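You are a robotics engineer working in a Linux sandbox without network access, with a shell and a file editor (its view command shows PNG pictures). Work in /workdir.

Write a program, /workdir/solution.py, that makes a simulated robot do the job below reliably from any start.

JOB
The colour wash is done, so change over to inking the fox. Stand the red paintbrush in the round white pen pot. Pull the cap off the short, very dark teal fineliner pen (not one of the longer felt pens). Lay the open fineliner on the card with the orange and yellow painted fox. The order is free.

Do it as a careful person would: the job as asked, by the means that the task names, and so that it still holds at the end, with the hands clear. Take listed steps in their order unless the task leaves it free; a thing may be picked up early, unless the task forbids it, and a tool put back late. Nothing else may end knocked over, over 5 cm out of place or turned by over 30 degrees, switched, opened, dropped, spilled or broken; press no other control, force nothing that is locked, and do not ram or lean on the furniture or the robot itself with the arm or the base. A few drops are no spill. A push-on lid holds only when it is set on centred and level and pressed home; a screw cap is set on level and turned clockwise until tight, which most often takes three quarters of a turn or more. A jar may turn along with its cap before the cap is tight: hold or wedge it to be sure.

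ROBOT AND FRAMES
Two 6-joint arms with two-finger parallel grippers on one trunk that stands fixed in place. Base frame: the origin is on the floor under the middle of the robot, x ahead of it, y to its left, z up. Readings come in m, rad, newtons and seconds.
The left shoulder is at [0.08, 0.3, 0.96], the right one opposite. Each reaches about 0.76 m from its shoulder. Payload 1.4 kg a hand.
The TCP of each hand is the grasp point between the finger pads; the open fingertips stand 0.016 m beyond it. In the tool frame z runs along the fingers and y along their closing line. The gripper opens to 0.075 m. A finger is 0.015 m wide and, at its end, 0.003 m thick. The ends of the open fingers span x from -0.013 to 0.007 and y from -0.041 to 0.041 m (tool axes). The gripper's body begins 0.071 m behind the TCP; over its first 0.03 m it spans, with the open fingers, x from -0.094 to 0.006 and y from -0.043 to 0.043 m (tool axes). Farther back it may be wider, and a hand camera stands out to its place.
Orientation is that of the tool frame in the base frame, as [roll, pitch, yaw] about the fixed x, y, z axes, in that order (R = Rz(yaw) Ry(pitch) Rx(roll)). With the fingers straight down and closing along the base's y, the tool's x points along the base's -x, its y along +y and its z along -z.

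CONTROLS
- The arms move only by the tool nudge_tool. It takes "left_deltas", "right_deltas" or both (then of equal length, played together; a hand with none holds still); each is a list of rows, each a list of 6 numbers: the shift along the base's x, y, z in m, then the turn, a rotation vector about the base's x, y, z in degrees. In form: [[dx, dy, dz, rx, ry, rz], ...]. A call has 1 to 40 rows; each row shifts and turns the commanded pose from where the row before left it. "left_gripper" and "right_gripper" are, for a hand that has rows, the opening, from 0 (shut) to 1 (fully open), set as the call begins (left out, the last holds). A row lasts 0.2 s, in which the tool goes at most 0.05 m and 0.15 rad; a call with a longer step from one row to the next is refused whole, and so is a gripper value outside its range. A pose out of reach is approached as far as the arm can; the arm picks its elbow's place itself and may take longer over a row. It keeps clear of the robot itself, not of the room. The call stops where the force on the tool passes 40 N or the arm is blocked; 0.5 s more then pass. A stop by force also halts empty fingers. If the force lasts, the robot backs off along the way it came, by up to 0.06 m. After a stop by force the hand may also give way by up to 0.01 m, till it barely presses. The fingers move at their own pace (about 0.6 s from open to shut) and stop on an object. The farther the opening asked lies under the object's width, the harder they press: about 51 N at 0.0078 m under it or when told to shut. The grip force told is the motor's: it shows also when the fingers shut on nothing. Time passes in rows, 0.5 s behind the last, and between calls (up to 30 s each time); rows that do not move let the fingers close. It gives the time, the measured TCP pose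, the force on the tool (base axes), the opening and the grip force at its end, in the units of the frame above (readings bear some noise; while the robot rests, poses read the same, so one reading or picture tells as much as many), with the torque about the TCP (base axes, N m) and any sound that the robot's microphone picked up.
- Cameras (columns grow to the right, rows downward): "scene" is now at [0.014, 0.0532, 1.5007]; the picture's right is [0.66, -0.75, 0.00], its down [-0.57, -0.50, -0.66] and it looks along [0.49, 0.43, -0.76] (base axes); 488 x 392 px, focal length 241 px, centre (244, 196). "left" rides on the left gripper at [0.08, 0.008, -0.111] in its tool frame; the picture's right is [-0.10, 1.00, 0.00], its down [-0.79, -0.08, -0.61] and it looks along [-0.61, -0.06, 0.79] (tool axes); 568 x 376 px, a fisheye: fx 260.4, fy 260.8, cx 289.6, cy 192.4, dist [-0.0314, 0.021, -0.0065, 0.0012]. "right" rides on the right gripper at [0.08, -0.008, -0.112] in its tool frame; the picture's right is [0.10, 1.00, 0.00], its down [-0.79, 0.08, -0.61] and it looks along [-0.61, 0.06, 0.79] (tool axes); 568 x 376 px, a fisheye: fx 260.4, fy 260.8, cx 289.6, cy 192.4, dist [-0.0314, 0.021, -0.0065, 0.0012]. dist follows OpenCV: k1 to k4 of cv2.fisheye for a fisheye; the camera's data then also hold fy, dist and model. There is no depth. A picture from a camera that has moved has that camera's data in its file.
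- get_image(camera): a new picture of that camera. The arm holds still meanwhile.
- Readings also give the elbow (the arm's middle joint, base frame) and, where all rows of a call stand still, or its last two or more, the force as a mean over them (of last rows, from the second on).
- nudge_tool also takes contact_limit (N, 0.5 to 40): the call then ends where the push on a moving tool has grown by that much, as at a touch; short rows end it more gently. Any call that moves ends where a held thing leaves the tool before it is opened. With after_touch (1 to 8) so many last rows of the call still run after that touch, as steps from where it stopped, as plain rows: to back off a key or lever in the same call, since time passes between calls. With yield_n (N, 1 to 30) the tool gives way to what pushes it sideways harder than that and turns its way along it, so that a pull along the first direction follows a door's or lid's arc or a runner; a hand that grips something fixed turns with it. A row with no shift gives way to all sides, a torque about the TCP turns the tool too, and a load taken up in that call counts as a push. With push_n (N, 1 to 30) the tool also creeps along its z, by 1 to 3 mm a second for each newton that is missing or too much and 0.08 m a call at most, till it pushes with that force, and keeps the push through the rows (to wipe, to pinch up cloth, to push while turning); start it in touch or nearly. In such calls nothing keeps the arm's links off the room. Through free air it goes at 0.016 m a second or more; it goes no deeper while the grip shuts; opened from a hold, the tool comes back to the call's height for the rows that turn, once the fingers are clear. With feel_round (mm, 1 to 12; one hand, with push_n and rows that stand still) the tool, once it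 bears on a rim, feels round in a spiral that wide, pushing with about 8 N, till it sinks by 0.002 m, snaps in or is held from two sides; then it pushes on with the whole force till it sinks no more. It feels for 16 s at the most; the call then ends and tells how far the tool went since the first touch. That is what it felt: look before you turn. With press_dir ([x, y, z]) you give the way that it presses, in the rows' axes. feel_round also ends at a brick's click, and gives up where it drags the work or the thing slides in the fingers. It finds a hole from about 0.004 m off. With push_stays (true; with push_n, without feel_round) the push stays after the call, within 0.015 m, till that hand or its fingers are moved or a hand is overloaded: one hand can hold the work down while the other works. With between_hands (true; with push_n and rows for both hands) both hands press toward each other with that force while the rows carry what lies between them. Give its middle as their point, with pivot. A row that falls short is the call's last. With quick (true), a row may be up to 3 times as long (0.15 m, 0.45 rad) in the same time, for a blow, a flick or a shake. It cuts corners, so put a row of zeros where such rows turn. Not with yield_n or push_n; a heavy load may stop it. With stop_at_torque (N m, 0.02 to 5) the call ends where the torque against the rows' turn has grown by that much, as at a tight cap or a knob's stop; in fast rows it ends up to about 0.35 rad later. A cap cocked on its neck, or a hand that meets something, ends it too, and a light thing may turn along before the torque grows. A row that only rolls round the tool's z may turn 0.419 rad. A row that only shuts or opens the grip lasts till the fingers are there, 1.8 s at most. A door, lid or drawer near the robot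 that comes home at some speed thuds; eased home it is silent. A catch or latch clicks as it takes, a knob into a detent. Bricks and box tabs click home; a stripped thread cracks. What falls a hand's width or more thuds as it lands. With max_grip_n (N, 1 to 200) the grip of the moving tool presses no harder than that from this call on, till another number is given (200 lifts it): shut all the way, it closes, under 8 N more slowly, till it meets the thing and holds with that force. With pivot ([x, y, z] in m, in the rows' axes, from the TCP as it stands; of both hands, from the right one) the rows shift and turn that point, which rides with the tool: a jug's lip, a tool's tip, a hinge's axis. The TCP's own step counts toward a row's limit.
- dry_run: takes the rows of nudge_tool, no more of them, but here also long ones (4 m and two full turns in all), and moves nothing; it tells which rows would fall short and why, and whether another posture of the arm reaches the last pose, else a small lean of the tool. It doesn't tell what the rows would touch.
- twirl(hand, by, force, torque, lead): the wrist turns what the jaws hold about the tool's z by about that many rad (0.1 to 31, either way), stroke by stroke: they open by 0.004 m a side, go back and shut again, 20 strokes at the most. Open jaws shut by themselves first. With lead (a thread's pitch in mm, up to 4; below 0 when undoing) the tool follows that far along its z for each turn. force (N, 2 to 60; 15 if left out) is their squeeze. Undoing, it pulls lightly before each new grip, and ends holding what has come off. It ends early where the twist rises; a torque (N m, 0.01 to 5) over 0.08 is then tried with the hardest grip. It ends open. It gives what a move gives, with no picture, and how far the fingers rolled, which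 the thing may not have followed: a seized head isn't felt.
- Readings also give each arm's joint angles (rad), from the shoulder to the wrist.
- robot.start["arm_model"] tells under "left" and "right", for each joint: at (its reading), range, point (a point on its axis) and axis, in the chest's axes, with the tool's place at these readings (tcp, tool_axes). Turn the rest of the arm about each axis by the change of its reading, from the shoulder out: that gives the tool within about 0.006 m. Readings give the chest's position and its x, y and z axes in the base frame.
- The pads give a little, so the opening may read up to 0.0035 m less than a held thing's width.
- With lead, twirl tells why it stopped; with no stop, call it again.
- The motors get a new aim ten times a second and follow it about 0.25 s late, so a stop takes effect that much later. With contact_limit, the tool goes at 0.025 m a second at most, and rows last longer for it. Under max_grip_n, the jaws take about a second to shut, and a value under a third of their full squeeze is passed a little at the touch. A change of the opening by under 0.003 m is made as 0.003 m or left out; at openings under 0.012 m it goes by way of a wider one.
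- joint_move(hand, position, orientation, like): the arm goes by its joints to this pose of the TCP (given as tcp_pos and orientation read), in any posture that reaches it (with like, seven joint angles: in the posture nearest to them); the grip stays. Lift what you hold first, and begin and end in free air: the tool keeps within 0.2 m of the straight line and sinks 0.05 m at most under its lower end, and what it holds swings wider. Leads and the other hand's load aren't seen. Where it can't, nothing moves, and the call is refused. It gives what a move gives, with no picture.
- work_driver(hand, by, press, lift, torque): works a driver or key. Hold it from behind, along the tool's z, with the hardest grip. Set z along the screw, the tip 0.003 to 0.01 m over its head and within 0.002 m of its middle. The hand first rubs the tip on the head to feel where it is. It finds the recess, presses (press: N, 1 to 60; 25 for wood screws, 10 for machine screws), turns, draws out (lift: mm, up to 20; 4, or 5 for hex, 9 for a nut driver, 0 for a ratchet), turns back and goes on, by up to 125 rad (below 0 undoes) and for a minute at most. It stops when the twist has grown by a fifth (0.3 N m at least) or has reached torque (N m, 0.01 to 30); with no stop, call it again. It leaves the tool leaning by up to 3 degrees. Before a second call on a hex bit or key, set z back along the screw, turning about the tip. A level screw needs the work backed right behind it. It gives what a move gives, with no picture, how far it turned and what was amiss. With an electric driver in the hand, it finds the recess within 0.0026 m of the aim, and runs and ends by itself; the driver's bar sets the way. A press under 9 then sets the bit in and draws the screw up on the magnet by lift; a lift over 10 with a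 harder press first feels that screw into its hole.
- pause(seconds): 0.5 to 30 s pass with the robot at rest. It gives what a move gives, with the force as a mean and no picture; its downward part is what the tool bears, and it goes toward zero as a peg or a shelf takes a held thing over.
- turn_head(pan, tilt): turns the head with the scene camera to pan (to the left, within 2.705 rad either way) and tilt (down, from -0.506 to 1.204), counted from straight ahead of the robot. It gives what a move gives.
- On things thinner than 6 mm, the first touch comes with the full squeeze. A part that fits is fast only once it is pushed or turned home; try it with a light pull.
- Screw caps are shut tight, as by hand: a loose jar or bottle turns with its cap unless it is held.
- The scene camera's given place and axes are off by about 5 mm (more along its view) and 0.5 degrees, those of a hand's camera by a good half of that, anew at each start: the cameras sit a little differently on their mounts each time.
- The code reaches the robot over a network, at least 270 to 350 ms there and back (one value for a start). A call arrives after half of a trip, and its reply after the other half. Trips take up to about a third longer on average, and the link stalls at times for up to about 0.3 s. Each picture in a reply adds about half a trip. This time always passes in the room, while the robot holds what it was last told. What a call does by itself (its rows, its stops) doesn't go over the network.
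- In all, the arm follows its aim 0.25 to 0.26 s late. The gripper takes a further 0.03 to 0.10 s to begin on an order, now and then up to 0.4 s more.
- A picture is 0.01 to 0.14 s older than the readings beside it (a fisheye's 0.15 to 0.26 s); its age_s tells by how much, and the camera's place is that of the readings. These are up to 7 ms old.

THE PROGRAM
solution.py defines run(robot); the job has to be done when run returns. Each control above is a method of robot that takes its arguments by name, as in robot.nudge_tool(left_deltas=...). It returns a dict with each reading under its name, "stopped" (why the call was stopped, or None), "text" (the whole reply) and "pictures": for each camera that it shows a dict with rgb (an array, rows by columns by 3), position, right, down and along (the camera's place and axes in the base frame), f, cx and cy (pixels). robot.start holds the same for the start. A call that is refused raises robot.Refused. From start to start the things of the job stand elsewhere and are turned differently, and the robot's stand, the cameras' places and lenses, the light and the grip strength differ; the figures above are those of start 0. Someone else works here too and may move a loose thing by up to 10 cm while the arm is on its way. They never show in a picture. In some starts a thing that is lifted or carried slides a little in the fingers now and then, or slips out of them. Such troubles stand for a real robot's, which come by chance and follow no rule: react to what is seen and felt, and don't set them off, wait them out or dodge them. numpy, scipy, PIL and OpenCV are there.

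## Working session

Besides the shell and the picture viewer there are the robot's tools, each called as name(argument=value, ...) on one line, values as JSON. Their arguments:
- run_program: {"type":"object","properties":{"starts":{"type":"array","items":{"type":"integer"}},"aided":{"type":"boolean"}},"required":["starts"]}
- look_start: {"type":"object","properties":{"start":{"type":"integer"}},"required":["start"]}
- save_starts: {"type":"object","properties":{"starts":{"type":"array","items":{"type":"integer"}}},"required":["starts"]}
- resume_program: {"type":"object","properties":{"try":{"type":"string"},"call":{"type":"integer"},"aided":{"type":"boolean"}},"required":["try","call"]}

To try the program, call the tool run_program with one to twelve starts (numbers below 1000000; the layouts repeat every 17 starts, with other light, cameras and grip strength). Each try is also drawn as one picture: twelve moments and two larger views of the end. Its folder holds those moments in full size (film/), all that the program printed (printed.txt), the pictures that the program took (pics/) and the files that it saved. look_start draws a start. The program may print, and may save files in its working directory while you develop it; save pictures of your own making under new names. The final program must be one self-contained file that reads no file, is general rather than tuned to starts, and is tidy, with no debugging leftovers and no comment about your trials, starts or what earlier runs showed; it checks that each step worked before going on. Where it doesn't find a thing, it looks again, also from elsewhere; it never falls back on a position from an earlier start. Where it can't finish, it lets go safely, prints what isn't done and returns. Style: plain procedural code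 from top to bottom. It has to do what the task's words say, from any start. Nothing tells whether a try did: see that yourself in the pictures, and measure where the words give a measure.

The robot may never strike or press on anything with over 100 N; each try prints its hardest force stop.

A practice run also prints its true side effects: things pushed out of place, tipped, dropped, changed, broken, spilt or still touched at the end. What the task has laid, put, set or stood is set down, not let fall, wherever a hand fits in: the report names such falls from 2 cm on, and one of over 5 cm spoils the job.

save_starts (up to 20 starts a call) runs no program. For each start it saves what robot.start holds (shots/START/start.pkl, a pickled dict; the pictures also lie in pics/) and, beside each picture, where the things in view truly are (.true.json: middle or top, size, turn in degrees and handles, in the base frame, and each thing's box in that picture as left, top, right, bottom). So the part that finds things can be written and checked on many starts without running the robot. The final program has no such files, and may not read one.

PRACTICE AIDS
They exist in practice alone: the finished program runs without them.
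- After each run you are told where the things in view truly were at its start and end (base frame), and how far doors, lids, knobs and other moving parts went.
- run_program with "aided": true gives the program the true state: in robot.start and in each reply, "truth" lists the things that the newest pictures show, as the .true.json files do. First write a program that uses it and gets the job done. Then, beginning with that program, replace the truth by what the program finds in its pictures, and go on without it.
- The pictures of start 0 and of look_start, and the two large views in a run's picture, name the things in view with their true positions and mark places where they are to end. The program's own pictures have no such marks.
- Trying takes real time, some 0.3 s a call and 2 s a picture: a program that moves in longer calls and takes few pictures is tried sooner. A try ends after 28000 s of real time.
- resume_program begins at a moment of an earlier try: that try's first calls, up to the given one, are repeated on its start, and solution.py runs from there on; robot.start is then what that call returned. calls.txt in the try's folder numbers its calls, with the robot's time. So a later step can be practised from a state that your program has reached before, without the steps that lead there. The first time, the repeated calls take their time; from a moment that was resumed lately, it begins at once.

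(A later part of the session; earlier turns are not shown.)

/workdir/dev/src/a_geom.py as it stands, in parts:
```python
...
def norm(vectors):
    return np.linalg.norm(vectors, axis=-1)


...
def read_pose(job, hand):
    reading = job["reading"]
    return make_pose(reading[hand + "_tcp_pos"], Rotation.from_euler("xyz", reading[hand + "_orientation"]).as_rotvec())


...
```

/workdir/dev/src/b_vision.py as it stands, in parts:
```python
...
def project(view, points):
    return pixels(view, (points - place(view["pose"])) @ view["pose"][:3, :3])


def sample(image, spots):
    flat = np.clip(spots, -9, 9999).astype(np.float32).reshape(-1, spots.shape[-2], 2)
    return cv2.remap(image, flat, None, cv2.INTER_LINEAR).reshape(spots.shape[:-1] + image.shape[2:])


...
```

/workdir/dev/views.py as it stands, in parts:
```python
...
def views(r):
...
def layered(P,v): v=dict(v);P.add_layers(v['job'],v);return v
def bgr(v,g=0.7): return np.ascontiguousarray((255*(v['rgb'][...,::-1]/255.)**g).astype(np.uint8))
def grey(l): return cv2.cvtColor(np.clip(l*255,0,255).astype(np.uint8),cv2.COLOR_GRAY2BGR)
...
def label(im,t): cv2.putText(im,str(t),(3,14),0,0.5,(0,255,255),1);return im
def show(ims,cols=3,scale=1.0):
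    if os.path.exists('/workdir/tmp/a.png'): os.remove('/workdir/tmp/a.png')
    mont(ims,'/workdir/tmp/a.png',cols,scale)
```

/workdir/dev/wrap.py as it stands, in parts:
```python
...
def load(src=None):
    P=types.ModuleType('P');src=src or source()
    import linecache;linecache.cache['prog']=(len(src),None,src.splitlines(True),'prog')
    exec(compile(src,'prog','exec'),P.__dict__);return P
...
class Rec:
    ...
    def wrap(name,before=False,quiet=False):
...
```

run_program(starts=[1,2,3,4,5,6,7,8,12,13,14,16], aided=true)

```text
start 1: the program ran to its end; ended at 590 s after 254 calls; force stops 0; side effects: none; picture: runs/009_start1/film.png
truly, at the start (base frame, m): red paintbrush middle [0.55, -0.185, 0.764], turned -45.0 degrees; pen pot middle [0.486, -0.103, 0.809], turned 130.0 degrees; fineliner middle [0.413, 0.088, 0.765], turned -45.0 degrees; painted fox card middle [0.679, 0.212, 0.76], turned -47.0 degrees; pencil middle [0.325, 0.297, 0.764], turned -42.0 degrees; scarlet pen cap middle [0.466, 0.377, 0.764], turned -112.0 degrees; clear ruler middle [0.5, 0.295, 0.761], turned -15.0 degrees; dark red pen cap middle [0.511, 0.316, 0.764], turned -101.0 degrees; pencil sketch card middle [0.362, 0.402, 0.76], turned -41.0 degrees; salmon pen cap middle [0.519, 0.367, 0.764], turned -100.0 degrees; scarlet felt pen middle [0.531, 0.351, 0.764], turned -112.0 degrees; dark red felt pen middle [0.579, 0.302, 0.764], turned -101.0 degrees; salmon felt pen middle [0.588, 0.355, 0.764], turned -100.0 degrees; orange felt pen middle [0.642, 0.323, 0.764], turned 73.0 degrees; fineliner cap middle [0.377, 0.054, 0.765], turned -45.0 degrees; plum felt pen middle [0.617, 0.452, 0.766], turned 173.0 degrees
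truly, at the end (base frame, m): red paintbrush middle [0.505, -0.108, 0.841], turned -125.0 degrees; pen pot middle [0.487, -0.103, 0.809], turned 130.0 degrees; fineliner middle [0.638, 0.209, 0.765], turned -93.0 degrees; painted fox card middle [0.667, 0.214, 0.76], turned -45.0 degrees; fan rotor middle [0.384, 0.603, 0.875], turned to 0.0 degrees (shut 0.0, open 360.0); pencil sketch card middle [0.362, 0.402, 0.76], turned -41.0 degrees; pencil middle [0.325, 0.297, 0.764], turned -42.0 degrees; card drying fan middle [0.399, 0.618, 0.846], turned -45.0 degrees; scarlet felt pen middle [0.531, 0.351, 0.764], turned -112.0 degrees
truly, parts that move: fan rotor turns from 0 (shut) to 360 (open) degrees: 0 at the start, 0 to 0 on the way, 0 at the end; fan switch slides from 0 (shut) to 12 (open) mm: 0 at the start, 0 to 0 on the way, 0 at the end; spray button slides from 0 (shut) to 5 (open) mm: -0 at the start, -0 to -0 on the way, -0 at the end
Trying again: the open pen is no longer where it was seen.
Trying again: the open pen is no longer where it was seen.
Trying again: the arm was stopped: stopped in row 9 (left hand): the arm was blocked; the commanded pose is now the measured one.
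Trying again: the arm was stopped: stopped in row 10 (left hand): the arm was blocked (forearm on something outside); the commanded pose is now the measured one.
Trying again: the arm was stopped: stopped in row 13 (left hand): the arm was blocked; the commanded pose is now the measured one.
Trying again: the brush lies elsewhere now.
Trying again: the brush lies elsewhere now.
True True

start 2: the program ran to its end; ended at 237 s after 112 calls; force stops 0; side effects: none; picture: runs/009_start2/film.png
truly, at the start (base frame, m): red paintbrush middle [0.308, -0.17, 0.764], turned -90.0 degrees; pen pot middle [0.473, -0.134, 0.809], turned 105.0 degrees; fineliner middle [0.404, 0.12, 0.765], turned -90.0 degrees; painted fox card middle [0.68, 0.02, 0.76], turned -92.0 degrees; pencil middle [0.49, 0.33, 0.764], turned -87.0 degrees; fineliner cap middle [0.355, 0.121, 0.765], turned -90.0 degrees; blank card middle [0.585, -0.3, 0.76], turned -93.0 degrees; pencil sketch card middle [0.59, 0.378, 0.76], turned -86.0 degrees; clear ruler middle [0.612, 0.205, 0.761], turned -60.0 degrees; scarlet pen cap middle [0.646, 0.287, 0.764], turned -157.0 degrees; dark red pen cap middle [0.635, 0.212, 0.764], turned -146.0 degrees; salmon pen cap middle [0.677, 0.243, 0.764], turned -145.0 degrees; scarlet felt pen middle [0.673, 0.223, 0.764], turned -157.0 degrees; orange paint pan middle [0.715, -0.292, 0.766], turned -90.0 degrees; dark red felt pen middle [0.673, 0.154, 0.764], turned -146.0 degrees; yellow paint pan middle [0.715, -0.33, 0.766], turned -50.0 degrees
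truly, at the end (base frame, m): red paintbrush middle [0.492, -0.131, 0.84], turned -11.0 degrees; pen pot middle [0.473, -0.134, 0.809], turned 105.0 degrees; fineliner middle [0.683, 0.012, 0.766], turned -61.0 degrees; painted fox card middle [0.679, 0.021, 0.76], turned -92.0 degrees; pencil middle [0.49, 0.33, 0.764], turned -87.0 degrees
truly, parts that move: spray button slides from 0 (shut) to 5 (open) mm: -0 at the start, -0 to -0 on the way, -0 at the end
True True

start 3: the program ran to its end; ended at 250 s after 118 calls; force stops 0; side effects: none; picture: runs/009_start3/film.png
truly, at the start (base frame, m): red paintbrush middle [0.258, -0.22, 0.764], turned -90.0 degrees; pen pot middle [0.333, -0.066, 0.809], turned -160.0 degrees; fineliner middle [0.354, 0.07, 0.765], turned -90.0 degrees; painted fox card middle [0.63, -0.03, 0.76], turned -92.0 degrees; pencil middle [0.44, 0.28, 0.764], turned -87.0 degrees; blank card middle [0.535, -0.35, 0.76], turned -93.0 degrees; pencil sketch card middle [0.54, 0.328, 0.76], turned -86.0 degrees; scarlet pen cap middle [0.596, 0.237, 0.764], turned -157.0 degrees; clear ruler middle [0.562, 0.155, 0.761], turned -60.0 degrees; dark red pen cap middle [0.585, 0.162, 0.764], turned -146.0 degrees; fineliner cap middle [0.305, 0.071, 0.765], turned -90.0 degrees; salmon pen cap middle [0.627, 0.193, 0.764], turned -145.0 degrees; scarlet felt pen middle [0.623, 0.173, 0.764], turned -157.0 degrees; orange paint pan middle [0.665, -0.342, 0.766], turned -90.0 degrees; yellow paint pan middle [0.665, -0.38, 0.766], turned -50.0 degrees; red paint pan middle [0.665, -0.418, 0.766], turned -10.0 degrees
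truly, at the end (base frame, m): red paintbrush middle [0.35, -0.057, 0.841], turned -134.0 degrees; pen pot middle [0.333, -0.066, 0.809], turned -160.0 degrees; fineliner middle [0.63, -0.039, 0.766], turned -52.0 degrees; painted fox card middle [0.627, -0.028, 0.76], turned -92.0 degrees; pencil middle [0.44, 0.28, 0.764], turned -87.0 degrees; paper ball middle [0.48, -0.68, 0.775], turned -70.0 degrees
truly, parts that move: spray button slides from 0 (shut) to 5 (open) mm: -0 at the start, -0 to -0 on the way, -0 at the end
True True

start 4: the program ran to its end; ended at 250 s after 117 calls; force stops 0; side effects: none; picture: runs/009_start4/film.png
truly, at the start (base frame, m): red paintbrush middle [0.258, -0.07, 0.764], turned -90.0 degrees; pen pot middle [0.324, 0.149, 0.809], turned 158.0 degrees; fineliner middle [0.354, 0.22, 0.765], turned -90.0 degrees; painted fox card middle [0.63, 0.12, 0.76], turned -92.0 degrees; fineliner cap middle [0.305, 0.221, 0.765], turned -90.0 degrees; pencil middle [0.44, 0.43, 0.764], turned -87.0 degrees; clear ruler middle [0.562, 0.305, 0.761], turned -60.0 degrees; blank card middle [0.535, -0.2, 0.76], turned -93.0 degrees; dark red pen cap middle [0.585, 0.312, 0.764], turned -146.0 degrees; scarlet pen cap middle [0.596, 0.387, 0.764], turned -157.0 degrees; pencil sketch card middle [0.54, 0.478, 0.76], turned -86.0 degrees; scarlet felt pen middle [0.623, 0.323, 0.764], turned -157.0 degrees; salmon pen cap middle [0.627, 0.343, 0.764], turned -145.0 degrees; dark red felt pen middle [0.623, 0.254, 0.764], turned -146.0 degrees; paper ball middle [0.48, -0.53, 0.775], turned -70.0 degrees; red paint pan middle [0.665, -0.268, 0.766], turned -10.0 degrees
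truly, at the end (base frame, m): red paintbrush middle [0.331, 0.167, 0.84], turned -117.0 degrees; pen pot middle [0.324, 0.149, 0.809], turned 158.0 degrees; fineliner middle [0.633, 0.115, 0.766], turned -44.0 degrees; painted fox card middle [0.629, 0.121, 0.76], turned -92.0 degrees; pencil middle [0.44, 0.43, 0.764], turned -87.0 degrees; paper ball middle [0.48, -0.53, 0.775], turned -70.0 degrees; pencil sketch card middle [0.54, 0.478, 0.76], turned -86.0 degrees
truly, parts that move: spray button slides from 0 (shut) to 5 (open) mm: -0 at the start, -0 to -0 on the way, -0 at the end
True True

start 5: the program ran to its end; ended at 244 s after 117 calls; force stops 0; side effects: none; picture: runs/009_start5/film.png
truly, at the start (base frame, m): red paintbrush middle [0.308, -0.27, 0.764], turned -90.0 degrees; pen pot middle [0.338, -0.185, 0.809], turned 29.0 degrees; fineliner middle [0.404, 0.02, 0.765], turned -90.0 degrees; painted fox card middle [0.68, -0.08, 0.76], turned -92.0 degrees; pencil middle [0.49, 0.23, 0.764], turned -87.0 degrees; pencil sketch card middle [0.59, 0.278, 0.76], turned -86.0 degrees; blank card middle [0.585, -0.4, 0.76], turned -93.0 degrees; scarlet pen cap middle [0.646, 0.187, 0.764], turned -157.0 degrees; fineliner cap middle [0.355, 0.021, 0.765], turned -90.0 degrees; clear ruler middle [0.612, 0.105, 0.761], turned -60.0 degrees; dark red pen cap middle [0.635, 0.112, 0.764], turned -146.0 degrees; salmon pen cap middle [0.677, 0.143, 0.764], turned -145.0 degrees; orange paint pan middle [0.715, -0.392, 0.766], turned -90.0 degrees; scarlet felt pen middle [0.673, 0.123, 0.764], turned -157.0 degrees; fan switch middle [0.734, 0.387, 0.788], slid to 0.0 (shut 0.0, open 0.012); fan rotor middle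 [0.748, 0.405, 0.875], turned to 0.0 degrees (shut 0.0, open 360.0)
truly, at the end (base frame, m): red paintbrush middle [0.339, -0.166, 0.841], turned 170.0 degrees; pen pot middle [0.338, -0.185, 0.809], turned 29.0 degrees; fineliner middle [0.675, -0.064, 0.766], turned 49.0 degrees; painted fox card middle [0.677, -0.081, 0.76], turned -92.0 degrees
truly, parts that move: fan switch slides from 0 (shut) to 12 (open) mm: 0 at the start, 0 to 0 on the way, 0 at the end; fan rotor turns from 0 (shut) to 360 (open) degrees: 0 at the start, 0 to 0 on the way, 0 at the end; spray button slides from 0 (shut) to 5 (open) mm: -0 at the start, -0 to -0 on the way, -0 at the end
True True

start 6: the program ran to its end; ended at 253 s after 116 calls; force stops 0; side effects: none; picture: runs/009_start6/film.png
truly, at the start (base frame, m): red paintbrush middle [0.308, -0.27, 0.764], turned -90.0 degrees; pen pot middle [0.342, -0.118, 0.809], turned -5.0 degrees; fineliner middle [0.404, 0.02, 0.765], turned -90.0 degrees; painted fox card middle [0.68, -0.08, 0.76], turned -92.0 degrees; pencil middle [0.49, 0.23, 0.764], turned -87.0 degrees; pencil sketch card middle [0.59, 0.278, 0.76], turned -86.0 degrees; blank card middle [0.585, -0.4, 0.76], turned -93.0 degrees; scarlet pen cap middle [0.646, 0.187, 0.764], turned -157.0 degrees; fineliner cap middle [0.355, 0.021, 0.765], turned -90.0 degrees; clear ruler middle [0.612, 0.105, 0.761], turned -60.0 degrees; dark red pen cap middle [0.635, 0.112, 0.764], turned -146.0 degrees; salmon pen cap middle [0.677, 0.143, 0.764], turned -145.0 degrees; orange paint pan middle [0.715, -0.392, 0.766], turned -90.0 degrees; scarlet felt pen middle [0.673, 0.123, 0.764], turned -157.0 degrees; fan switch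 middle [0.734, 0.387, 0.788], slid to 0.0 (shut 0.0, open 0.012); yellow paint pan middle [0.715, -0.43, 0.766], turned -50.0 degrees
truly, at the end (base frame, m): red paintbrush middle [0.361, -0.117, 0.84], turned -153.0 degrees; pen pot middle [0.342, -0.118, 0.809], turned -5.0 degrees; fineliner middle [0.681, -0.073, 0.766], turned -124.0 degrees; painted fox card middle [0.68, -0.08, 0.76], turned -92.0 degrees
truly, parts that move: fan switch slides from 0 (shut) to 12 (open) mm: 0 at the start, 0 to 0 on the way, 0 at the end; fan rotor turns from 0 (shut) to 360 (open) degrees: 0 at the start, 0 to 0 on the way, 0 at the end; spray button slides from 0 (shut) to 5 (open) mm: -0 at the start, -0 to -0 on the way, -0 at the end
True True

start 7: the program ran to its end; ended at 261 s after 113 calls; force stops 0; side effects: none; picture: runs/009_start7/film.png
truly, at the start (base frame, m): red paintbrush middle [0.308, -0.17, 0.764], turned -90.0 degrees; pen pot middle [0.355, 0.045, 0.809], turned 100.0 degrees; fineliner middle [0.404, 0.12, 0.765], turned -90.0 degrees; painted fox card middle [0.68, 0.02, 0.76], turned -92.0 degrees; pencil middle [0.49, 0.33, 0.764], turned -87.0 degrees; fineliner cap middle [0.355, 0.121, 0.765], turned -90.0 degrees; blank card middle [0.585, -0.3, 0.76], turned -93.0 degrees; pencil sketch card middle [0.59, 0.378, 0.76], turned -86.0 degrees; clear ruler middle [0.612, 0.205, 0.761], turned -60.0 degrees; scarlet pen cap middle [0.646, 0.287, 0.764], turned -157.0 degrees; dark red pen cap middle [0.635, 0.212, 0.764], turned -146.0 degrees; salmon pen cap middle [0.677, 0.243, 0.764], turned -145.0 degrees; scarlet felt pen middle [0.673, 0.223, 0.764], turned -157.0 degrees; orange paint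 pan middle [0.715, -0.292, 0.766], turned -90.0 degrees; yellow paint pan middle [0.715, -0.33, 0.766], turned -50.0 degrees; dark red felt pen middle [0.673, 0.154, 0.764], turned -146.0 degrees
truly, at the end (base frame, m): red paintbrush middle [0.372, 0.056, 0.841], turned 24.0 degrees; pen pot middle [0.355, 0.045, 0.809], turned 100.0 degrees; fineliner middle [0.665, 0.021, 0.766], turned 138.0 degrees; painted fox card middle [0.678, 0.021, 0.76], turned -92.0 degrees; pencil middle [0.49, 0.33, 0.764], turned -87.0 degrees
truly, parts that move: spray button slides from 0 (shut) to 5 (open) mm: -0 at the start, -0 to -0 on the way, -0 at the end; fan rotor turns from 0 (shut) to 360 (open) degrees: 0 at the start, 0 to 0 on the way, 0 at the end; fan switch slides from 0 (shut) to 12 (open) mm: 0 at the start, 0 to 0 on the way, 0 at the end
True True

start 8: the program ran to its end; ended at 249 s after 113 calls; force stops 0; side effects: none; picture: runs/009_start8/film.png
truly, at the start (base frame, m): red paintbrush middle [0.308, -0.17, 0.764], turned -90.0 degrees; pen pot middle [0.41, -0.022, 0.809], turned 8.0 degrees; fineliner middle [0.404, 0.12, 0.765], turned -90.0 degrees; painted fox card middle [0.68, 0.02, 0.76], turned -92.0 degrees; pencil middle [0.49, 0.33, 0.764], turned -87.0 degrees; fineliner cap middle [0.355, 0.121, 0.765], turned -90.0 degrees; blank card middle [0.585, -0.3, 0.76], turned -93.0 degrees; pencil sketch card middle [0.59, 0.378, 0.76], turned -86.0 degrees; clear ruler middle [0.612, 0.205, 0.761], turned -60.0 degrees; scarlet pen cap middle [0.646, 0.287, 0.764], turned -157.0 degrees; dark red pen cap middle [0.635, 0.212, 0.764], turned -146.0 degrees; salmon pen cap middle [0.677, 0.243,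 0.764], turned -145.0 degrees; scarlet felt pen middle [0.673, 0.223, 0.764], turned -157.0 degrees; orange paint pan middle [0.715, -0.292, 0.766], turned -90.0 degrees; yellow paint pan middle [0.715, -0.33, 0.766], turned -50.0 degrees; dark red felt pen middle [0.673, 0.154, 0.764], turned -146.0 degrees
truly, at the end (base frame, m): red paintbrush middle [0.426, -0.011, 0.84], turned -9.0 degrees; pen pot middle [0.41, -0.022, 0.809], turned 8.0 degrees; fineliner middle [0.67, 0.01, 0.766], turned -51.0 degrees; painted fox card middle [0.68, 0.021, 0.76], turned -92.0 degrees; pencil middle [0.49, 0.33, 0.764], turned -87.0 degrees
truly, parts that move: spray button slides from 0 (shut) to 5 (open) mm: -0 at the start, -0 to -0 on the way, -0 at the end
True True

start 12: the program ran to its end; ended at 252 s after 111 calls; force stops 0; side effects: none; picture: runs/009_start12/film.png
truly, at the start (base frame, m): red paintbrush middle [0.358, -0.12, 0.764], turned -90.0 degrees; pen pot middle [0.488, 0.029, 0.809], turned 113.0 degrees; fineliner middle [0.454, 0.17, 0.765], turned -90.0 degrees; painted fox card middle [0.73, 0.07, 0.76], turned -92.0 degrees; fineliner cap middle [0.405, 0.171, 0.765], turned -90.0 degrees; pencil middle [0.54, 0.38, 0.764], turned -87.0 degrees; blank card middle [0.635, -0.25, 0.76], turned -93.0 degrees; clear ruler middle [0.662, 0.255, 0.761], turned -60.0 degrees; pencil sketch card middle [0.64, 0.428, 0.76], turned -86.0 degrees; dark red pen cap middle [0.685, 0.262, 0.764], turned -146.0 degrees; scarlet pen cap middle [0.696, 0.337, 0.764], turned -157.0 degrees; paper ball middle [0.58, -0.58, 0.775], turned -70.0 degrees; scarlet felt pen middle [0.723, 0.273, 0.764], turned -157.0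 degrees; dark red felt pen middle [0.723, 0.204, 0.764], turned -146.0 degrees; red paint pan middle [0.765, -0.318, 0.766], turned -10.0 degrees; yellow paint pan middle [0.765, -0.28, 0.766], turned -50.0 degrees
truly, at the end (base frame, m): red paintbrush middle [0.496, 0.046, 0.84], turned -141.0 degrees; pen pot middle [0.488, 0.029, 0.809], turned 113.0 degrees; fineliner middle [0.736, 0.069, 0.766], turned 150.0 degrees; painted fox card middle [0.729, 0.071, 0.76], turned -92.0 degrees
truly, parts that move: spray button slides from 0 (shut) to 5 (open) mm: -0 at the start, -0 to -0 on the way, -0 at the end
True True

start 13: the program ran to its end; ended at 265 s after 116 calls; force stops 0; side effects: none; picture: runs/009_start13/film.png
truly, at the start (base frame, m): red paintbrush middle [0.358, -0.07, 0.764], turned -90.0 degrees; pen pot middle [0.502, 0.132, 0.809], turned 42.0 degrees; fineliner middle [0.454, 0.22, 0.765], turned -90.0 degrees; painted fox card middle [0.73, 0.12, 0.76], turned -92.0 degrees; fineliner cap middle [0.405, 0.221, 0.765], turned -90.0 degrees; pencil middle [0.54, 0.43, 0.764], turned -87.0 degrees; blank card middle [0.635, -0.2, 0.76], turned -93.0 degrees; clear ruler middle [0.662, 0.305, 0.761], turned -60.0 degrees; paper ball middle [0.58, -0.53, 0.775], turned -70.0 degrees; dark red pen cap middle [0.685, 0.312, 0.764], turned -146.0 degrees; pencil sketch card middle [0.64, 0.478, 0.76], turned -86.0 degrees; scarlet pen cap middle [0.696, 0.387, 0.764], turned -157.0 degrees; scarlet felt pen middle [0.723, 0.323, 0.764], turned -157.0 degrees; dark red felt pen middle [0.723, 0.254, 0.764], turned -146.0 degrees; red paint pan middle [0.765, -0.268, 0.766], turned -10.0 degrees; yellow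 paint pan middle [0.765, -0.23, 0.766], turned -50.0 degrees
truly, at the end (base frame, m): red paintbrush middle [0.508, 0.151, 0.841], turned -80.0 degrees; pen pot middle [0.502, 0.132, 0.809], turned 42.0 degrees; fineliner middle [0.722, 0.112, 0.766], turned -52.0 degrees; painted fox card middle [0.729, 0.12, 0.76], turned -92.0 degrees
truly, parts that move: spray button slides from 0 (shut) to 5 (open) mm: -0 at the start, -0 to -0 on the way, -0 at the end
True True

start 14: the program ran to its end; ended at 661 s after 271 calls; force stops 0; side effects: none; picture: runs/009_start14/film.png
truly, at the start (base frame, m): red paintbrush middle [0.479, -0.185, 0.764], turned -45.0 degrees; pen pot middle [0.404, -0.077, 0.809], turned -35.0 degrees; fineliner middle [0.342, 0.088, 0.765], turned -45.0 degrees; painted fox card middle [0.608, 0.212, 0.76], turned -47.0 degrees; clear ruler middle [0.429, 0.295, 0.761], turned -15.0 degrees; dark red pen cap middle [0.44, 0.316, 0.764], turned -101.0 degrees; scarlet pen cap middle [0.395, 0.377, 0.764], turned -112.0 degrees; salmon pen cap middle [0.448, 0.367, 0.764], turned -100.0 degrees; scarlet felt pen middle [0.46, 0.351, 0.764], turned -112.0 degrees; dark red felt pen middle [0.509, 0.302, 0.764], turned -101.0 degrees; salmon felt pen middle [0.517, 0.355, 0.764], turned -100.0 degrees; pencil middle [0.255, 0.297, 0.764], turned -42.0 degrees; pencil sketch card middle [0.291, 0.402, 0.76], turned -41.0 degrees; orange felt pen middle [0.571, 0.323, 0.764], turned 73.0 degrees; plum felt pen middle [0.547, 0.452, 0.766], turned 173.0 degrees; violet felt pen middle [0.557, 0.451, 0.766], turned 173.0 degrees
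truly, at the end (base frame, m): red paintbrush middle [0.422, -0.074, 0.84], turned 1.0 degrees; pen pot middle [0.404, -0.077, 0.809], turned -35.0 degrees; fineliner middle [0.712, 0.184, 0.766], turned 172.0 degrees; painted fox card middle [0.6, 0.214, 0.76], turned -47.0 degrees; fan rotor middle [0.313, 0.603, 0.875], turned to 0.0 degrees (shut 0.0, open 360.0); pencil sketch card middle [0.291, 0.402, 0.76], turned -41.0 degrees; card drying fan middle [0.329, 0.618, 0.846], turned -45.0 degrees; pencil middle [0.255, 0.297, 0.764], turned -42.0 degrees; clear ruler middle [0.429, 0.295, 0.761], turned -15.0 degrees; scarlet felt pen middle [0.46, 0.351, 0.764], turned -112.0 degrees; desk lamp middle [0.369, 0.787, 0.988], turned -31.0 degrees
truly, parts that move: fan switch slides from 0 (shut) to 12 (open) mm: 0 at the start, 0 to 0 on the way, 0 at the end; fan rotor turns from 0 (shut) to 360 (open) degrees: 0 at the start, 0 to 0 on the way, 0 at the end; spray button slides from 0 (shut) to 5 (open) mm: -0 at the start, -0 to -0 on the way, -0 at the end; desk lamp switch slides from 0 (shut) to 2 (open) mm: -0 at the start, -0 to -0 on the way, -0 at the end
Trying again: the fingers did not close on the open pen.
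Trying again: the fingers did not close on the open pen.
Trying again: the fingers did not close on the open pen.
Trying again: the open pen lies elsewhere now.
Trying again: the fingers did not close on the open pen.
Trying again: the fingers did not close on the open pen.
Trying again: the open pen lies elsewhere now.
False True

start 16: the program ran to its end; ended at 324 s after 160 calls; force stops 0; side effects: none; picture: runs/009_start16/film.png
truly, at the start (base frame, m): red paintbrush middle [0.373, -0.009, 0.764], turned -45.0 degrees; pen pot middle [0.277, 0.185, 0.809], turned 165.0 degrees; fineliner middle [0.236, 0.264, 0.765], turned -45.0 degrees; painted fox card middle [0.502, 0.389, 0.76], turned -47.0 degrees; dark red felt pen middle [0.403, 0.479, 0.764], turned -101.0 degrees; clear ruler middle [0.323, 0.472, 0.761], turned -15.0 degrees; dark red pen cap middle [0.334, 0.493, 0.764], turned -101.0 degrees; fineliner cap middle [0.2, 0.23, 0.765], turned -45.0 degrees; orange felt pen middle [0.465, 0.499, 0.764], turned 73.0 degrees; orange pen cap middle [0.532, 0.479, 0.764], turned 73.0 degrees; scarlet felt pen middle [0.354, 0.527, 0.764], turned -112.0 degrees; salmon felt pen middle [0.411, 0.531, 0.764], turned -100.0 degrees; salmon pen cap middle [0.342, 0.544, 0.764], turned -100.0 degrees; water glass middle [0.657, 0.39, 0.817], turned -45.0 degrees; eraser middle [0.569, 0.507, 0.765], turned -7.0 degrees; scarlet pen cap middle [0.289, 0.554, 0.764], turned -112.0 degrees
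truly, at the end (base frame, m): red paintbrush middle [0.277, 0.221, 0.841], turned 178.0 degrees; pen pot middle [0.28, 0.202, 0.809], turned 161.0 degrees; fineliner middle [0.498, 0.387, 0.765], turned -76.0 degrees; painted fox card middle [0.503, 0.389, 0.76], turned -47.0 degrees; pencil middle [0.148, 0.474, 0.764], turned -42.0 degrees; pencil sketch card middle [0.185, 0.578, 0.76], turned -41.0 degrees; scarlet pen cap middle [0.289, 0.554, 0.764], turned -112.0 degrees; clear ruler middle [0.323, 0.472, 0.761], turned -15.0 degrees; dark red pen cap middle [0.334, 0.493, 0.764], turned -101.0 degrees; salmon pen cap middle [0.342, 0.544, 0.764], turned -100.0 degrees; scarlet felt pen middle [0.354, 0.527, 0.764], turned -112.0 degrees; dark red felt pen middle [0.403, 0.479, 0.764], turned -101.0 degrees; salmon felt pen middle [0.411, 0.531, 0.764], turned -100.0 degrees; orange felt pen middle [0.465, 0.499, 0.764], turned 73.0 degrees; plum felt pen middle [0.441, 0.629, 0.766], turned 173.0 degrees; violet felt pen middle [0.451, 0.628, 0.766], turned 173.0 degrees
truly, parts that move: fan rotor turns from 0 (shut) to 360 (open) degrees: 0 at the start, 0 to 0 on the way, 0 at the end; fan switch slides from 0 (shut) to 12 (open) mm: 0 at the start, 0 to 0 on the way, 0 at the end; spray button slides from 0 (shut) to 5 (open) mm: -0 at the start, -0 to -0 on the way, -0 at the end
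True True
```

```bash
cd /workdir && cat > dev/lg.sh <<'EOF'
# lg.sh run 'from-regex' nlines [nomoves]
f=$(ls -d /workdir/runs/${1%%_*}_start${1##*_})/dbg.txt
awk -v r="$2" '$0~r{p=1} p' $f | { if [ -n "$4" ]; then grep -v '^       #\|fit_load'; else grep -v fit_load; fi; } | head -$3 | sed -e 's/ x\[[^]]*\] z\[[^]]*\]>/>/g' -e 's/nudge_tool //' -e 's/  */ /g' -e 's/view://g' -e 's/ tw\[[^]]*\]//' | cut -c1-190
EOF
sh dev/lg.sh 009_1 'plan_on_card  ' 50; echo ======; sh dev/lg.sh 009_14 'plan_on_card  ' 34
```

```text
 plan_on_card left (open pen, <[ 0.0608 -0.0003 0.0032]>) -> (0.703, <[0.6566 0.1728 0.7647]>) q[-0.11 1.15 1.05 0.38 -0.16 -1.26] 
 #59 t117 l n17 d[231 109 -28] p[0.6762 0.2172 0.9133] F[-9. 1. -1.] w8.4 
 look left -> #60 sure off[ 0.5 3.6 -10.7] at <[0.6767 0.2208 0.9026]> 
 look scene -> #61 
 spot (left, scene) pot -> True [ 0.4911 -0.097 ] h0 scores [0.0, 0.96] true [0.486, -0.103] yaw 130.0 
 #62 t120 l n5 d[ 0 8 -77] p[0.6755 0.2266 0.836 ] F[ 3. -1. 1.] w8.4 
 look left -> #63 sure off[ 0.9 3.3 -10.2] at <[0.6764 0.2299 0.8258]> 
 spot (left) card -> True [0.6818 0.2211] h45 scores [0.91] true [0.679, 0.212] yaw -47.0 
 measure_load left (left) -> <[0.6613 0.1737 0.8063]> mid [0.6814 0.2228 0.8131] true [0.677, 0.212, 0.813] tilt 95 yaw -26.0 
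 #64 t123 l n5 d[ 2 0 -34] p[0.6804 0.2274 0.8033] F[-8. -1. 0.] w8.4 
 #65 t125 l n5 d[ -3 -1 -13] p[0.6774 0.2279 0.7926] F[0. 0. 2.] w8.4 
 LET_GO left
 #66 t126 l n4 d[0 0 0] p[0.6779 0.2271 0.7904] F[4. 0. 2.] w18.5 g18 
 #67 t129 l n7 d[-23 9 51] p[0.6479 0.2345 0.8261] F[ 9. 0. -1.] w18.5 
 #68 t131 l n8 d[ 0 0 96] p[0.6542 0.237 0.9428] F[-10. -0. -1.] w18.5 
 #69 t133 l n3 d[ -6 -3 -20] p[0.6436 0.2344 0.9041] F[ 3. 0. -1.] w18.5 
 #70 t134 l n3 d[ 4 0 18] p[0.647 0.2341 0.9193] F[-2. 0. -2.] w18.5 
CHECK_PEN 
 FIND card
 #71 t140 l n25 d[-477 237 96] p[0.1738 0.4736 1.0256] F[2. 2. 3.] w18.5 
 look scene -> #72 
 spot (scene) card [0.6514 0.2172 0.76 ] -> True [0.6514 0.2172] h137 scores [0.66] true [0.678, 0.212] yaw -47.0 
 #73 t146 l n23 d[ 388 -247 -100] p[0.5578 0.2231 0.9266] F[-5. 1. -2.] w35.5 g36 
 look left -> #74 sure off[ 0.3 8.6 -4.3] at <[0.5581 0.2317 0.9223]> 
 spot (left) open pen [0.6514 0.2172 0.76 ] -> True [0.6864 0.2245] h-117 scores [0.7] true [0.679, 0.209] yaw -28.0 
DO_FINELINER 
 FIND card
 #75 t153 l n23 d[-388 248 88] p[0.1741 0.4727 1.0147] F[1. 1. 2.] w35.5 
 look scene -> #76 
 spot (scene) card [0.6514 0.2172 0.76 ] -> True [0.6514 0.2172] h137 scores [0.65] true [0.678, 0.212] yaw -47.0 
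 FIND open pen
 look scene -> #77 
 #78 t158 l n11 d[ 148 -174 -96] p[0.3157 0.2958 0.9179] F[-3. 0. -1.] w35.5 g36 
 look left -> #79 sure off[0.4 7.3 1.2] at <[0.3161 0.3031 0.9191]> 
 spot (left) open pen [0.3223 0.3071 0.7647] -> False [0.6864 0.2245] h-117 scores [0.0] true [0.679, 0.209] yaw -28.0 
 #80 t163 l n12 d[281 -68 2] p[0.5977 0.2299 0.9203] F[-5. 1. -2.] w35.5 g36 
 look left -> #81 sure off[ 0.3 9.2 -5.3] at <[0.598 0.2391 0.915 ]> 
 spot (left) open pen [0.6864 0.2245 0.7647] -> True [0.6856 0.2235] h63 scores [0.77] true [0.679, 0.209] yaw -28.0 
 end_thickness left -> 0.006 
 end_thickness left -> 0.005 
 PICK_UP open pen plan_on_card
 #82 t170 l n25 d[-428 241 95] p[0.1743 0.4705 1.0142] F[2. 2. 3.] w35.5 
 plan_pick open pen plan_on_card -> (left, <[-0.0479 0.0034 -0.0077]>) 
 #83 t177 l n28 d[ 505 -260 -100] p[0.6764 0.209 0.919 ] F[ 5. -1. 1.] w35.5 g36 
 look left -> #84 UNSURE off[ 0.3 9.2 -5.3] at <[0.6767 0.2182 0.9137]> 
 look scene -> #85 
 spot (left, scene) pot -> True [ 0.4911 -0.0968] h0 scores [0.0, 0.92] true [0.486, -0.103] yaw 130.0 
 #86 t180 l n7 d[ 3 2 -101] p[0.6831 0.2102 0.8213] F[ 1. -1. 1.] w35.5 
 look left -> #87 UNSURE off[ 0.3 9.2 -5.3] at <[0.6834 0.2194 0.816 ]> 
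 spot (left) open pen -> True [0.6873 0.2239] h-118 scores [0.52] true [0.679, 0.209] yaw -28.0 
======
 plan_on_card left (open pen, <[ 0.0676 -0.0002 0.0129]>) -> (0.416, <[0.591 0.163 0.7647]>) q[-0.16 1.01 1.26 0.51 -0.05 -1.42] 
 #64 t129 l n16 d[178 39 -33] p[0.6088 0.2289 0.9038] F[1. 1. 1.] w8.5 
 look left -> #65 sure off[ 0.1 5. -1.3] at <[0.6089 0.2339 0.9025]> 
 look scene -> #66 
 spot (left, scene) pot -> True [ 0.4034 -0.0746] h0 scores [0.0, 1.01] true [0.404, -0.077] yaw -35.0 
 #67 t132 l n5 d[ -4 -5 -79] p[0.6065 0.2255 0.8283] F[-0. 2. 1.] w8.5 
 look left -> #68 sure off[-0.3 4.6 -0.4] at <[0.6062 0.2301 0.8279]> 
 spot (left) card -> True [0.6064 0.2152] h45 scores [1.09] true [0.608, 0.212] yaw -47.0 
 measure_load left (left) -> <[0.5959 0.1715 0.811 ]> mid [0.6091 0.2231 0.8158] true [0.609, 0.217, 0.818] tilt 92 yaw -16.0 
 #69 t135 l n5 d[ -2 -7 -37] p[0.6009 0.2165 0.7872] F[-6. 1. 0.] w8.5 
 #70 t136 l n2 d[4 2 4] p[0.6059 0.2192 0.7899] F[ 0. 1. -0.] w8.5 
 #71 t138 l n4 d[ -1 0 -11] p[0.6091 0.2191 0.7866] F[0. 0. 2.] w8.5 
 LET_GO left
 #72 t140 l n4 d[0 0 0] p[0.6088 0.2188 0.7866] F[-0. -0. 2.] w18.4 g18 
 #73 t142 l n7 d[-16 9 54] p[0.5904 0.2278 0.8266] F[ 7. -0. -1.] w18.4 
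 #74 t145 l n7 d[ 0 0 85] p[0.5884 0.2277 0.9097] F[ 1. -0. -1.] w18.4 
CHECK_PEN 
 FIND card
 #75 t150 l n23 d[-419 243 105] p[0.1737 0.4732 1.0245] F[2. 0. 1.] w18.4 
 look scene -> #76 
 spot (scene) card [0.6011 0.1883 0.76 ] -> True [0.6011 0.1883] h136 scores [0.48] true [0.608, 0.212] yaw -47.0 
 #77 t157 l n24 d[ 367 -277 -95] p[0.5346 0.1935 0.9327] F[-6. 2. -1.] w36.4 g36 
 look left -> #78 sure off[-3.1 1.5 0.5] at <[0.5315 0.195 0.9332]> 
 spot (left) open pen [0.6011 0.1883 0.76 ] -> True [0.6356 0.2046] h73 scores [1.02] true [0.635, 0.199] yaw 163.0 
DO_FINELINER 
 FIND card
 #79 t164 l n24 d[-365 277 82] p[0.1747 0.4749 1.0119] F[1. 1. 3.] w36.4 
 look scene -> #80 
 spot (scene) card [0.6004 0.1882 0.76 ] -> True [0.6004 0.1882] h135 scores [0.49] true [0.608, 0.212] yaw -47.0 
 FIND open pen
 look scene -> #81 
 #82 t171 l n22 d[ 143 -410 -98] p[0.3169 0.0625 0.9139] F[-4. 4. -2.] w36.4 g36 
 look left -> #83 sure off[-2.7 1.3 -1.3] at <[0.3142 0.0638 0.9126]> 
 spot (left) open pen [0.3143 0.0666 0.7647] -> True [0.3029 0.0715] h67 scores [0.38] true [0.635, 0.199] yaw 163.0 
```

```bash
cd /workdir && sh dev/lg.sh 009_1 '#87' 60 1 | cut -c1-150 | head -48; echo =====; sh dev/lg.sh 009_16 ' plan_in_pot  ' 60 | cut -c1-170;  cd dev; python3 - <<'EOF'
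from views import *
P=wrap.load();ims=[]
for r,ns,sc in (('009_1',(74,87),72),('009_14',(78,83),76)):
    V=views(r)
    for n in ns: ims.append(label(bgr(V[n])[:300,90:490].copy(),f'{r}:{n}'))
    v=layered(P,V[sc]);G=P.MAP[200:340,370:510];u=P.project(v,G)
    ims.append(cv2.resize(np.hstack([P.sample(bgr(v),u),grey(P.sample(v['orange'],u))]),None,fx=1.45,fy=1.45))
show(ims,3,1.0)
EOF
```

```text
 look left -> #87 UNSURE off[ 0.3 9.2 -5.3] at <[0.6834 0.2194 0.816 ]> 
 spot (left) open pen -> True [0.6873 0.2239] h-118 scores [0.52] true [0.679, 0.209] yaw -28.0 
 look left -> #89 sure off[ 0.4 4.7 -7.1] at <[0.6823 0.2172 0.7832]> 
 spot (left) open pen -> False [0.6873 0.2239] h-118 scores [0.2] true [0.679, 0.209] yaw -28.0 
PRINT Trying again: the open pen is no longer where it was seen.
CHECK_PEN 
 FIND card
 look scene -> #92 
 spot (scene) card [0.6521 0.2175 0.76 ] -> True [0.6521 0.2175] h136 scores [0.65] true [0.678, 0.212] yaw -47.0 
 look left -> #94 sure off[ 0.2 8.4 -4.3] at <[0.5583 0.2313 0.9186]> 
 spot (left) open pen [0.6521 0.2175 0.76 ] -> True [0.687 0.2255] h-118 scores [0.72] true [0.679, 0.209] yaw -28.0 
DO_FINELINER 
 FIND card
 look scene -> #96 
 spot (scene) card [0.6521 0.2175 0.76 ] -> True [0.6521 0.2175] h136 scores [0.65] true [0.678, 0.212] yaw -47.0 
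 FIND open pen
 look scene -> #97 
 look left -> #99 sure off[0.6 7.2 1.2] at <[0.3206 0.3043 0.9197]> 
 spot (left) open pen [0.3224 0.3067 0.7647] -> False [0.687 0.2255] h-118 scores [0.0] true [0.679, 0.209] yaw -28.0 
 look left -> #101 sure off[ 0.4 8.9 -5.5] at <[0.5979 0.2398 0.9148]> 
 spot (left) open pen [0.687 0.2255 0.7647] -> True [0.686 0.2243] h-117 scores [0.78] true [0.679, 0.209] yaw -28.0 
 end_thickness left -> 0.005 
 end_thickness left -> 0.006 
 PICK_UP open pen plan_on_card
 plan_pick open pen plan_on_card -> (left, <[-0.0479 0.0034 -0.0077]>) 
 look left -> #104 UNSURE off[ 0.4 8.9 -5.5] at <[0.6762 0.2198 0.9116]> 
 look scene -> #105 
 spot (left, scene) pot -> True [ 0.4911 -0.097 ] h0 scores [0.0, 0.94] true [0.486, -0.103] yaw 130.0 
 look left -> #107 UNSURE off[ 0.4 8.9 -5.5] at <[0.6836 0.2194 0.8187]> 
 spot (left) open pen -> True [0.6861 0.2223] h-119 scores [0.56] true [0.679, 0.209] yaw -28.0 
 look left -> #109 sure off[ 1.4 7. -6.9] at <[0.6824 0.2179 0.7833]> 
 spot (left) open pen -> False [0.6861 0.2223] h-119 scores [0.22] true [0.679, 0.209] yaw -28.0 
PRINT Trying again: the open pen is no longer where it was seen.
CHECK_PEN 
 FIND card
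 look scene -> #113 
 spot (scene) card [0.6514 0.2176 0.76 ] -> True [0.6514 0.2176] h137 scores [0.65] true [0.678, 0.212] yaw -47.0 
 look left -> #115 sure off[ 0.1 8.6 -4.1] at <[0.5592 0.2315 0.9223]> 
 spot (left) open pen [0.6514 0.2176 0.76 ] -> True [0.6868 0.2253] h-117 scores [0.7] true [0.679, 0.209] yaw -28.0 
DO_FINELINER 
 FIND card
 look scene -> #117 
 spot (scene) card [0.652 0.2177 0.76 ] -> True [0.652 0.2177] h136 scores [0.65] true [0.678, 0.212] yaw -47.0 
 FIND open pen
 look scene -> #118 
PRINT Trying again: the arm was stopped: stopped in row 9 (left hand): the arm was blocked; the commanded pose is now the measured one.
CHECK_PEN 
 FIND card
=====
 plan_in_pot right (brush, <[ 0.1164 0. -0.0138]>) -> (0.938, <[0.2759 0.1749 0.765 ]>) q[ 1.07 0.95 2.13 -1.25 0.31 -0.05] 
 #130 t267 r n22 d[-104 191 107] p[0.2778 0.2096 1.0255] F[ 3. 4. -0.] w7.7 
 look right -> #131 UNSURE off[ 5.4 -8.7 -6.2] at <[0.2832 0.2009 1.0193]> 
 #132 t271 l n19 d[ 16 -244 -31] p[0.1647 0.2855 0.9776] F[1. 2. 3.] w35.7 g36 ('TEXT', ["left hand out of reach, approached as far as the arm can: row 14 (row 14: the ar
 look left -> #133 sure off[1.6 3.6 0.6] at <[0.1663 0.2891 0.9782]> 
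 look scene -> #134 
 look left -> #135 sure off[1.6 3.6 0.5] at <[0.1663 0.2891 0.9781]> 
 spot (scene, left) pot -> True [0.2798 0.1896] h0 scores [0.78, 1.01] true [0.277, 0.185] yaw 165.0 
 measure_load right (scene, left) -> <[0.2873 0.1896 0.8955]> mid [0.2914 0.2077 0.9856] true [0.292, 0.209, 0.98] tilt 163 yaw -11.0 
 #136 t276 r n5 d[ -9 -3 -22] p[0.2681 0.2064 1.0083] F[ 2. 4. -1.] w7.7 
 #137 t277 r n2 d[ 0 0 -5] p[0.2662 0.205 1.0015] F[ 1. 2. -1.] w7.7 
 look scene -> #138 
 look left -> #139 sure off[1.6 3.5 0.6] at <[0.1662 0.289 0.978 ]> 
 spot (scene, left) pot -> True [0.2801 0.1893] h0 scores [0.77, 1.01] true [0.277, 0.185] yaw 165.0 
 measure_load right (scene, left) -> <[0.2748 0.1726 0.8733]> mid [0.2804 0.2046 0.9594] true [0.28, 0.201, 0.957] tilt 157 yaw -10.0 
 #140 t281 r n10 d[ 1 -6 -67] p[0.2664 0.2007 0.9429] F[1. 1. 3.] w7.7 
 #141 t283 r n3 d[ 1 -1 -9] p[0.2667 0.1993 0.9336] F[-0. 1. 2.] w7.7 
 look scene -> #142 
 look left -> #143 sure off[1.8 3.7 0.4] at <[0.1663 0.2891 0.9776]> 
 spot (scene, left) pot -> True [0.2807 0.1898] h0 scores [0.61, 0.93] true [0.277, 0.185] yaw 165.0 
 measure_load right (scene, left) -> <[0.2788 0.1796 0.8229]> mid [0.2842 0.2085 0.9101] true [0.28, 0.197, 0.89] tilt 161 yaw -10.0 
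 #144 t286 r n7 d[ -2 -7 -46] p[0.2654 0.1948 0.8944] F[-0. 1. 3.] w7.7 
 #145 t288 r n2 d[ 0 -3 -7] p[0.2651 0.1943 0.894 ] F[-1. 1. 3.] w7.7 
 #146 t289 r n2 d[ 0 -2 -6] p[0.2652 0.194 0.894 ] F[-1. 1. 3.] w7.7 
 #147 t290 r n2 d[ 0 -2 -6] p[0.2651 0.1938 0.8938] F[-0. 2. 4.] w7.7 
 #148 t291 r n2 d[ 0 -2 -6] p[0.2652 0.1938 0.8935] F[-0. 0. 3.] w7.7 
 #149 t293 r n2 d[ 0 -2 -6] p[0.265 0.1938 0.8931] F[-1. 0. 2.] w7.7 
 #150 t295 r n6 d[ 0 -2 -17] p[0.2662 0.1962 0.8915] F[-2. -1. 7.] w7.6 
 LET_GO right 0.036
 #151 t296 r n4 d[0 0 0] p[0.2682 0.1932 0.8808] F[-1. 0. 6.] w35.6 g36 
 #152 t299 r n7 d[ -9 -49 13] p[0.2589 0.1333 0.8606] F[0. 2. 0.] w35.6 
 #153 t301 r n9 d[ 0 0 119] p[0.2558 0.1271 0.9619] F[ 0. -0. -2.] w35.6 
 #154 t303 r n3 d[ 3 6 18] p[0.2592 0.1327 0.9768] F[ 0. -0. -2.] w35.6 
CHECK_BRUSH 
 FIND pot
 #155 t306 l n11 d[ 5 185 38] p[0.1675 0.4676 1.0122] F[ 0. -3. -2.] w35.7 
 #156 t314 r n36 d[ -90 -604 38] p[ 0.1701 -0.468 1.0221] F[ 0. 1. -2.] w35.6 
 look scene -> #157 
 spot (scene) pot [0.2829 0.2051 0.76 ] -> True [0.2829 0.2051] h0 scores [0.96] true [0.28, 0.202] yaw 161.0 
 #158 t319 l n14 d[ 66 -246 -14] p[0.2365 0.2246 1.0024] F[-0. 1. 2.] w35.7 g36 
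 look left -> #159 sure off[ 0.4 3.2 -0.4] at <[0.2369 0.2278 1.002 ]> 
 standing_score (scene, left) -> 0.591 
 #160 t324 l n14 d[-67 246 12] p[0.1693 0.4692 1.0112] F[-0. -2. -3.] w35.7 
PRINT True True
```

View /workdir/tmp/a.png

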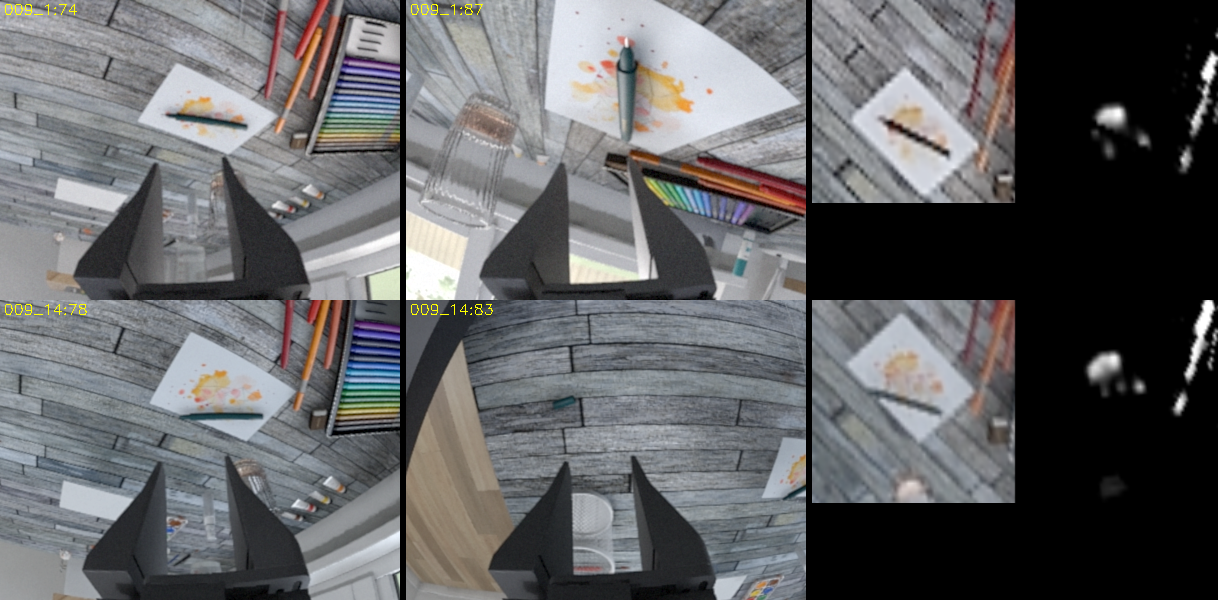

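```bash
cd /workdir/dev && cat > t6.py <<'EOF'
from views import *
import re
P=wrap.load()
for d in sorted(sum([glob.glob(f'/workdir/runs/{a}_*') for a in sys.argv[1:]],[])):
    L=pickle.load(open(d+'/log.pkl','rb'));txt=open(d+'/dbg.txt').read()
    m=re.search(r'plan_on_card  .*?LET_GO  (\w+).*?#(\d+)',txt,re.S)
    if not m: continue
    h,n=m[1],int(m[2]);r=[x[2] for x in L[:n] if 't' in x[2] and h+'_tcp_pos' in x[2]][-1];p=P.read_pose({'reading':r},h);t0=t=r['t'];o=[];last=None
    for name,kw,x in L[n:]:
        t=x.get('t',t);T={a['name']:a for a in x.get('truth') or []}
        if 'fineliner' in T:
            c=np.array(T['fineliner']['centre'])
            if last is None: c0=c
            if last is None or np.linalg.norm(c-last)>0.0025: o.append(f'{t-t0:.0f}s:{np.linalg.norm((c-c0)[:2])*1000:.0f}');last=c
    print(d[14:],f'beta {np.degrees(np.arcsin(p[2,1])):.0f} lean {np.degrees(np.arcsin(-p[2,0])):.0f}',' '.join(o[:14]),f'end {t-t0:.0f}s')
EOF
python3 t6.py 008 009; grep -h "TEXT" ../runs/009_*/dbg.txt | sed 's/.*TEXT//' | cut -c1-260 | sort | uniq -c | sort -rn | head; grep -B1 -A0 "STOPPED" ../runs/009_start1/dbg.txt | cut -c1-150;  grep -h standing ../runs/009_*/dbg.txt | awk '{printf "%s ",$5}'
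```

```text
008_start0 beta -10 lean 26 2s:0 end 110s
008_start10 beta -51 lean 13 2s:0 4s:6 end 126s
008_start9 beta -19 lean -5 2s:0 4s:3 end 116s
009_start1 beta -34 lean 2 2s:0 241s:6 245s:11 246s:4 249s:9 254s:41 257s:38 260s:42 261s:37 263s:40 end 465s
009_start12 beta 49 lean 5 2s:0 end 131s
009_start13 beta -39 lean 27 2s:0 end 127s
009_start14 beta -21 lean -5 2s:0 301s:11 302s:15 304s:21 306s:78 end 523s
009_start16 beta -9 lean -16 2s:0 59s:7 61s:4 68s:9 71s:4 73s:8 75s:7 77s:6 79s:6 end 203s
009_start2 beta -38 lean 31 2s:0 end 120s
009_start3 beta -41 lean -0 2s:0 end 124s
009_start4 beta -42 lean -12 2s:0 end 122s
009_start5 beta 35 lean 12 2s:0 end 118s
009_start6 beta 42 lean 20 2s:0 end 124s
009_start7 beta 39 lean -0 2s:0 end 132s
009_start8 beta -40 lean 18 3s:0 end 127s
     68 ', ['stops so far: 3'])
     12 ', ['heard: pop'])
      3 ', ['stops so far: 2'])
      3 ', ['stops so far: 1'])
      1 ', ['the left forearm leant on something, up to 6 N', 'stops so far: 3'])
      1 ', ['the left forearm leant on something, up to 26 N', 'stops so far: 2', 'stopped in row 10 (left hand): the arm was blocked (forearm on something outside); the commanded pose is now the measured one'])
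      1 ', ['the left forearm leant on something, up to 25 N', 'stops so far: 3', 'stopped in row 13 (left hand): the arm was blocked; the commanded pose is now the measured one'])
      1 ', ['the left forearm leant on something, up to 17 N', 'stops so far: 2'])
      1 ', ['the left forearm leant on something, up to 17 N', 'stops so far: 1', 'stopped in row 9 (left hand): the arm was blocked; the commanded pose is now the measured one'])
      1 ', ['the left forearm leant on something, up to 16 N', 'stops so far: 2'])
  look  scene ->  #118 
       #119 t266 nudge_tool l n10 d[177 108 -94] p[0.3091 0.5638 0.9626] F[3. 3. 2.] w35.5 g36 STOPPED stopped in row 9 (left hand): the arm was block
--
  look  scene ->  #126 
       #127 t286 nudge_tool l n10 d[174 110 -93] p[0.353  0.5863 0.9629] F[2. 1. 1.] w35.5 g36 STOPPED stopped in row 10 (left hand): the arm was bloc
--
  plan_pick  open pen plan_on_card -> (left, <[-0.0535  0.     -0.011 ] x[-1. -0.  0.] z[0. 0. 1.]>)  
       #138 t315 nudge_tool l n13 d[192 143 -66] p[0.3488 0.5959 0.9554] F[3. 4. 1.] w35.5 g36 STOPPED stopped in row 13 (left hand): the arm was bloc
0.538 0.543 0.496 0.543 0.591 0.502 0.535 0.588 0.612 0.569 0.584 0.507 
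```

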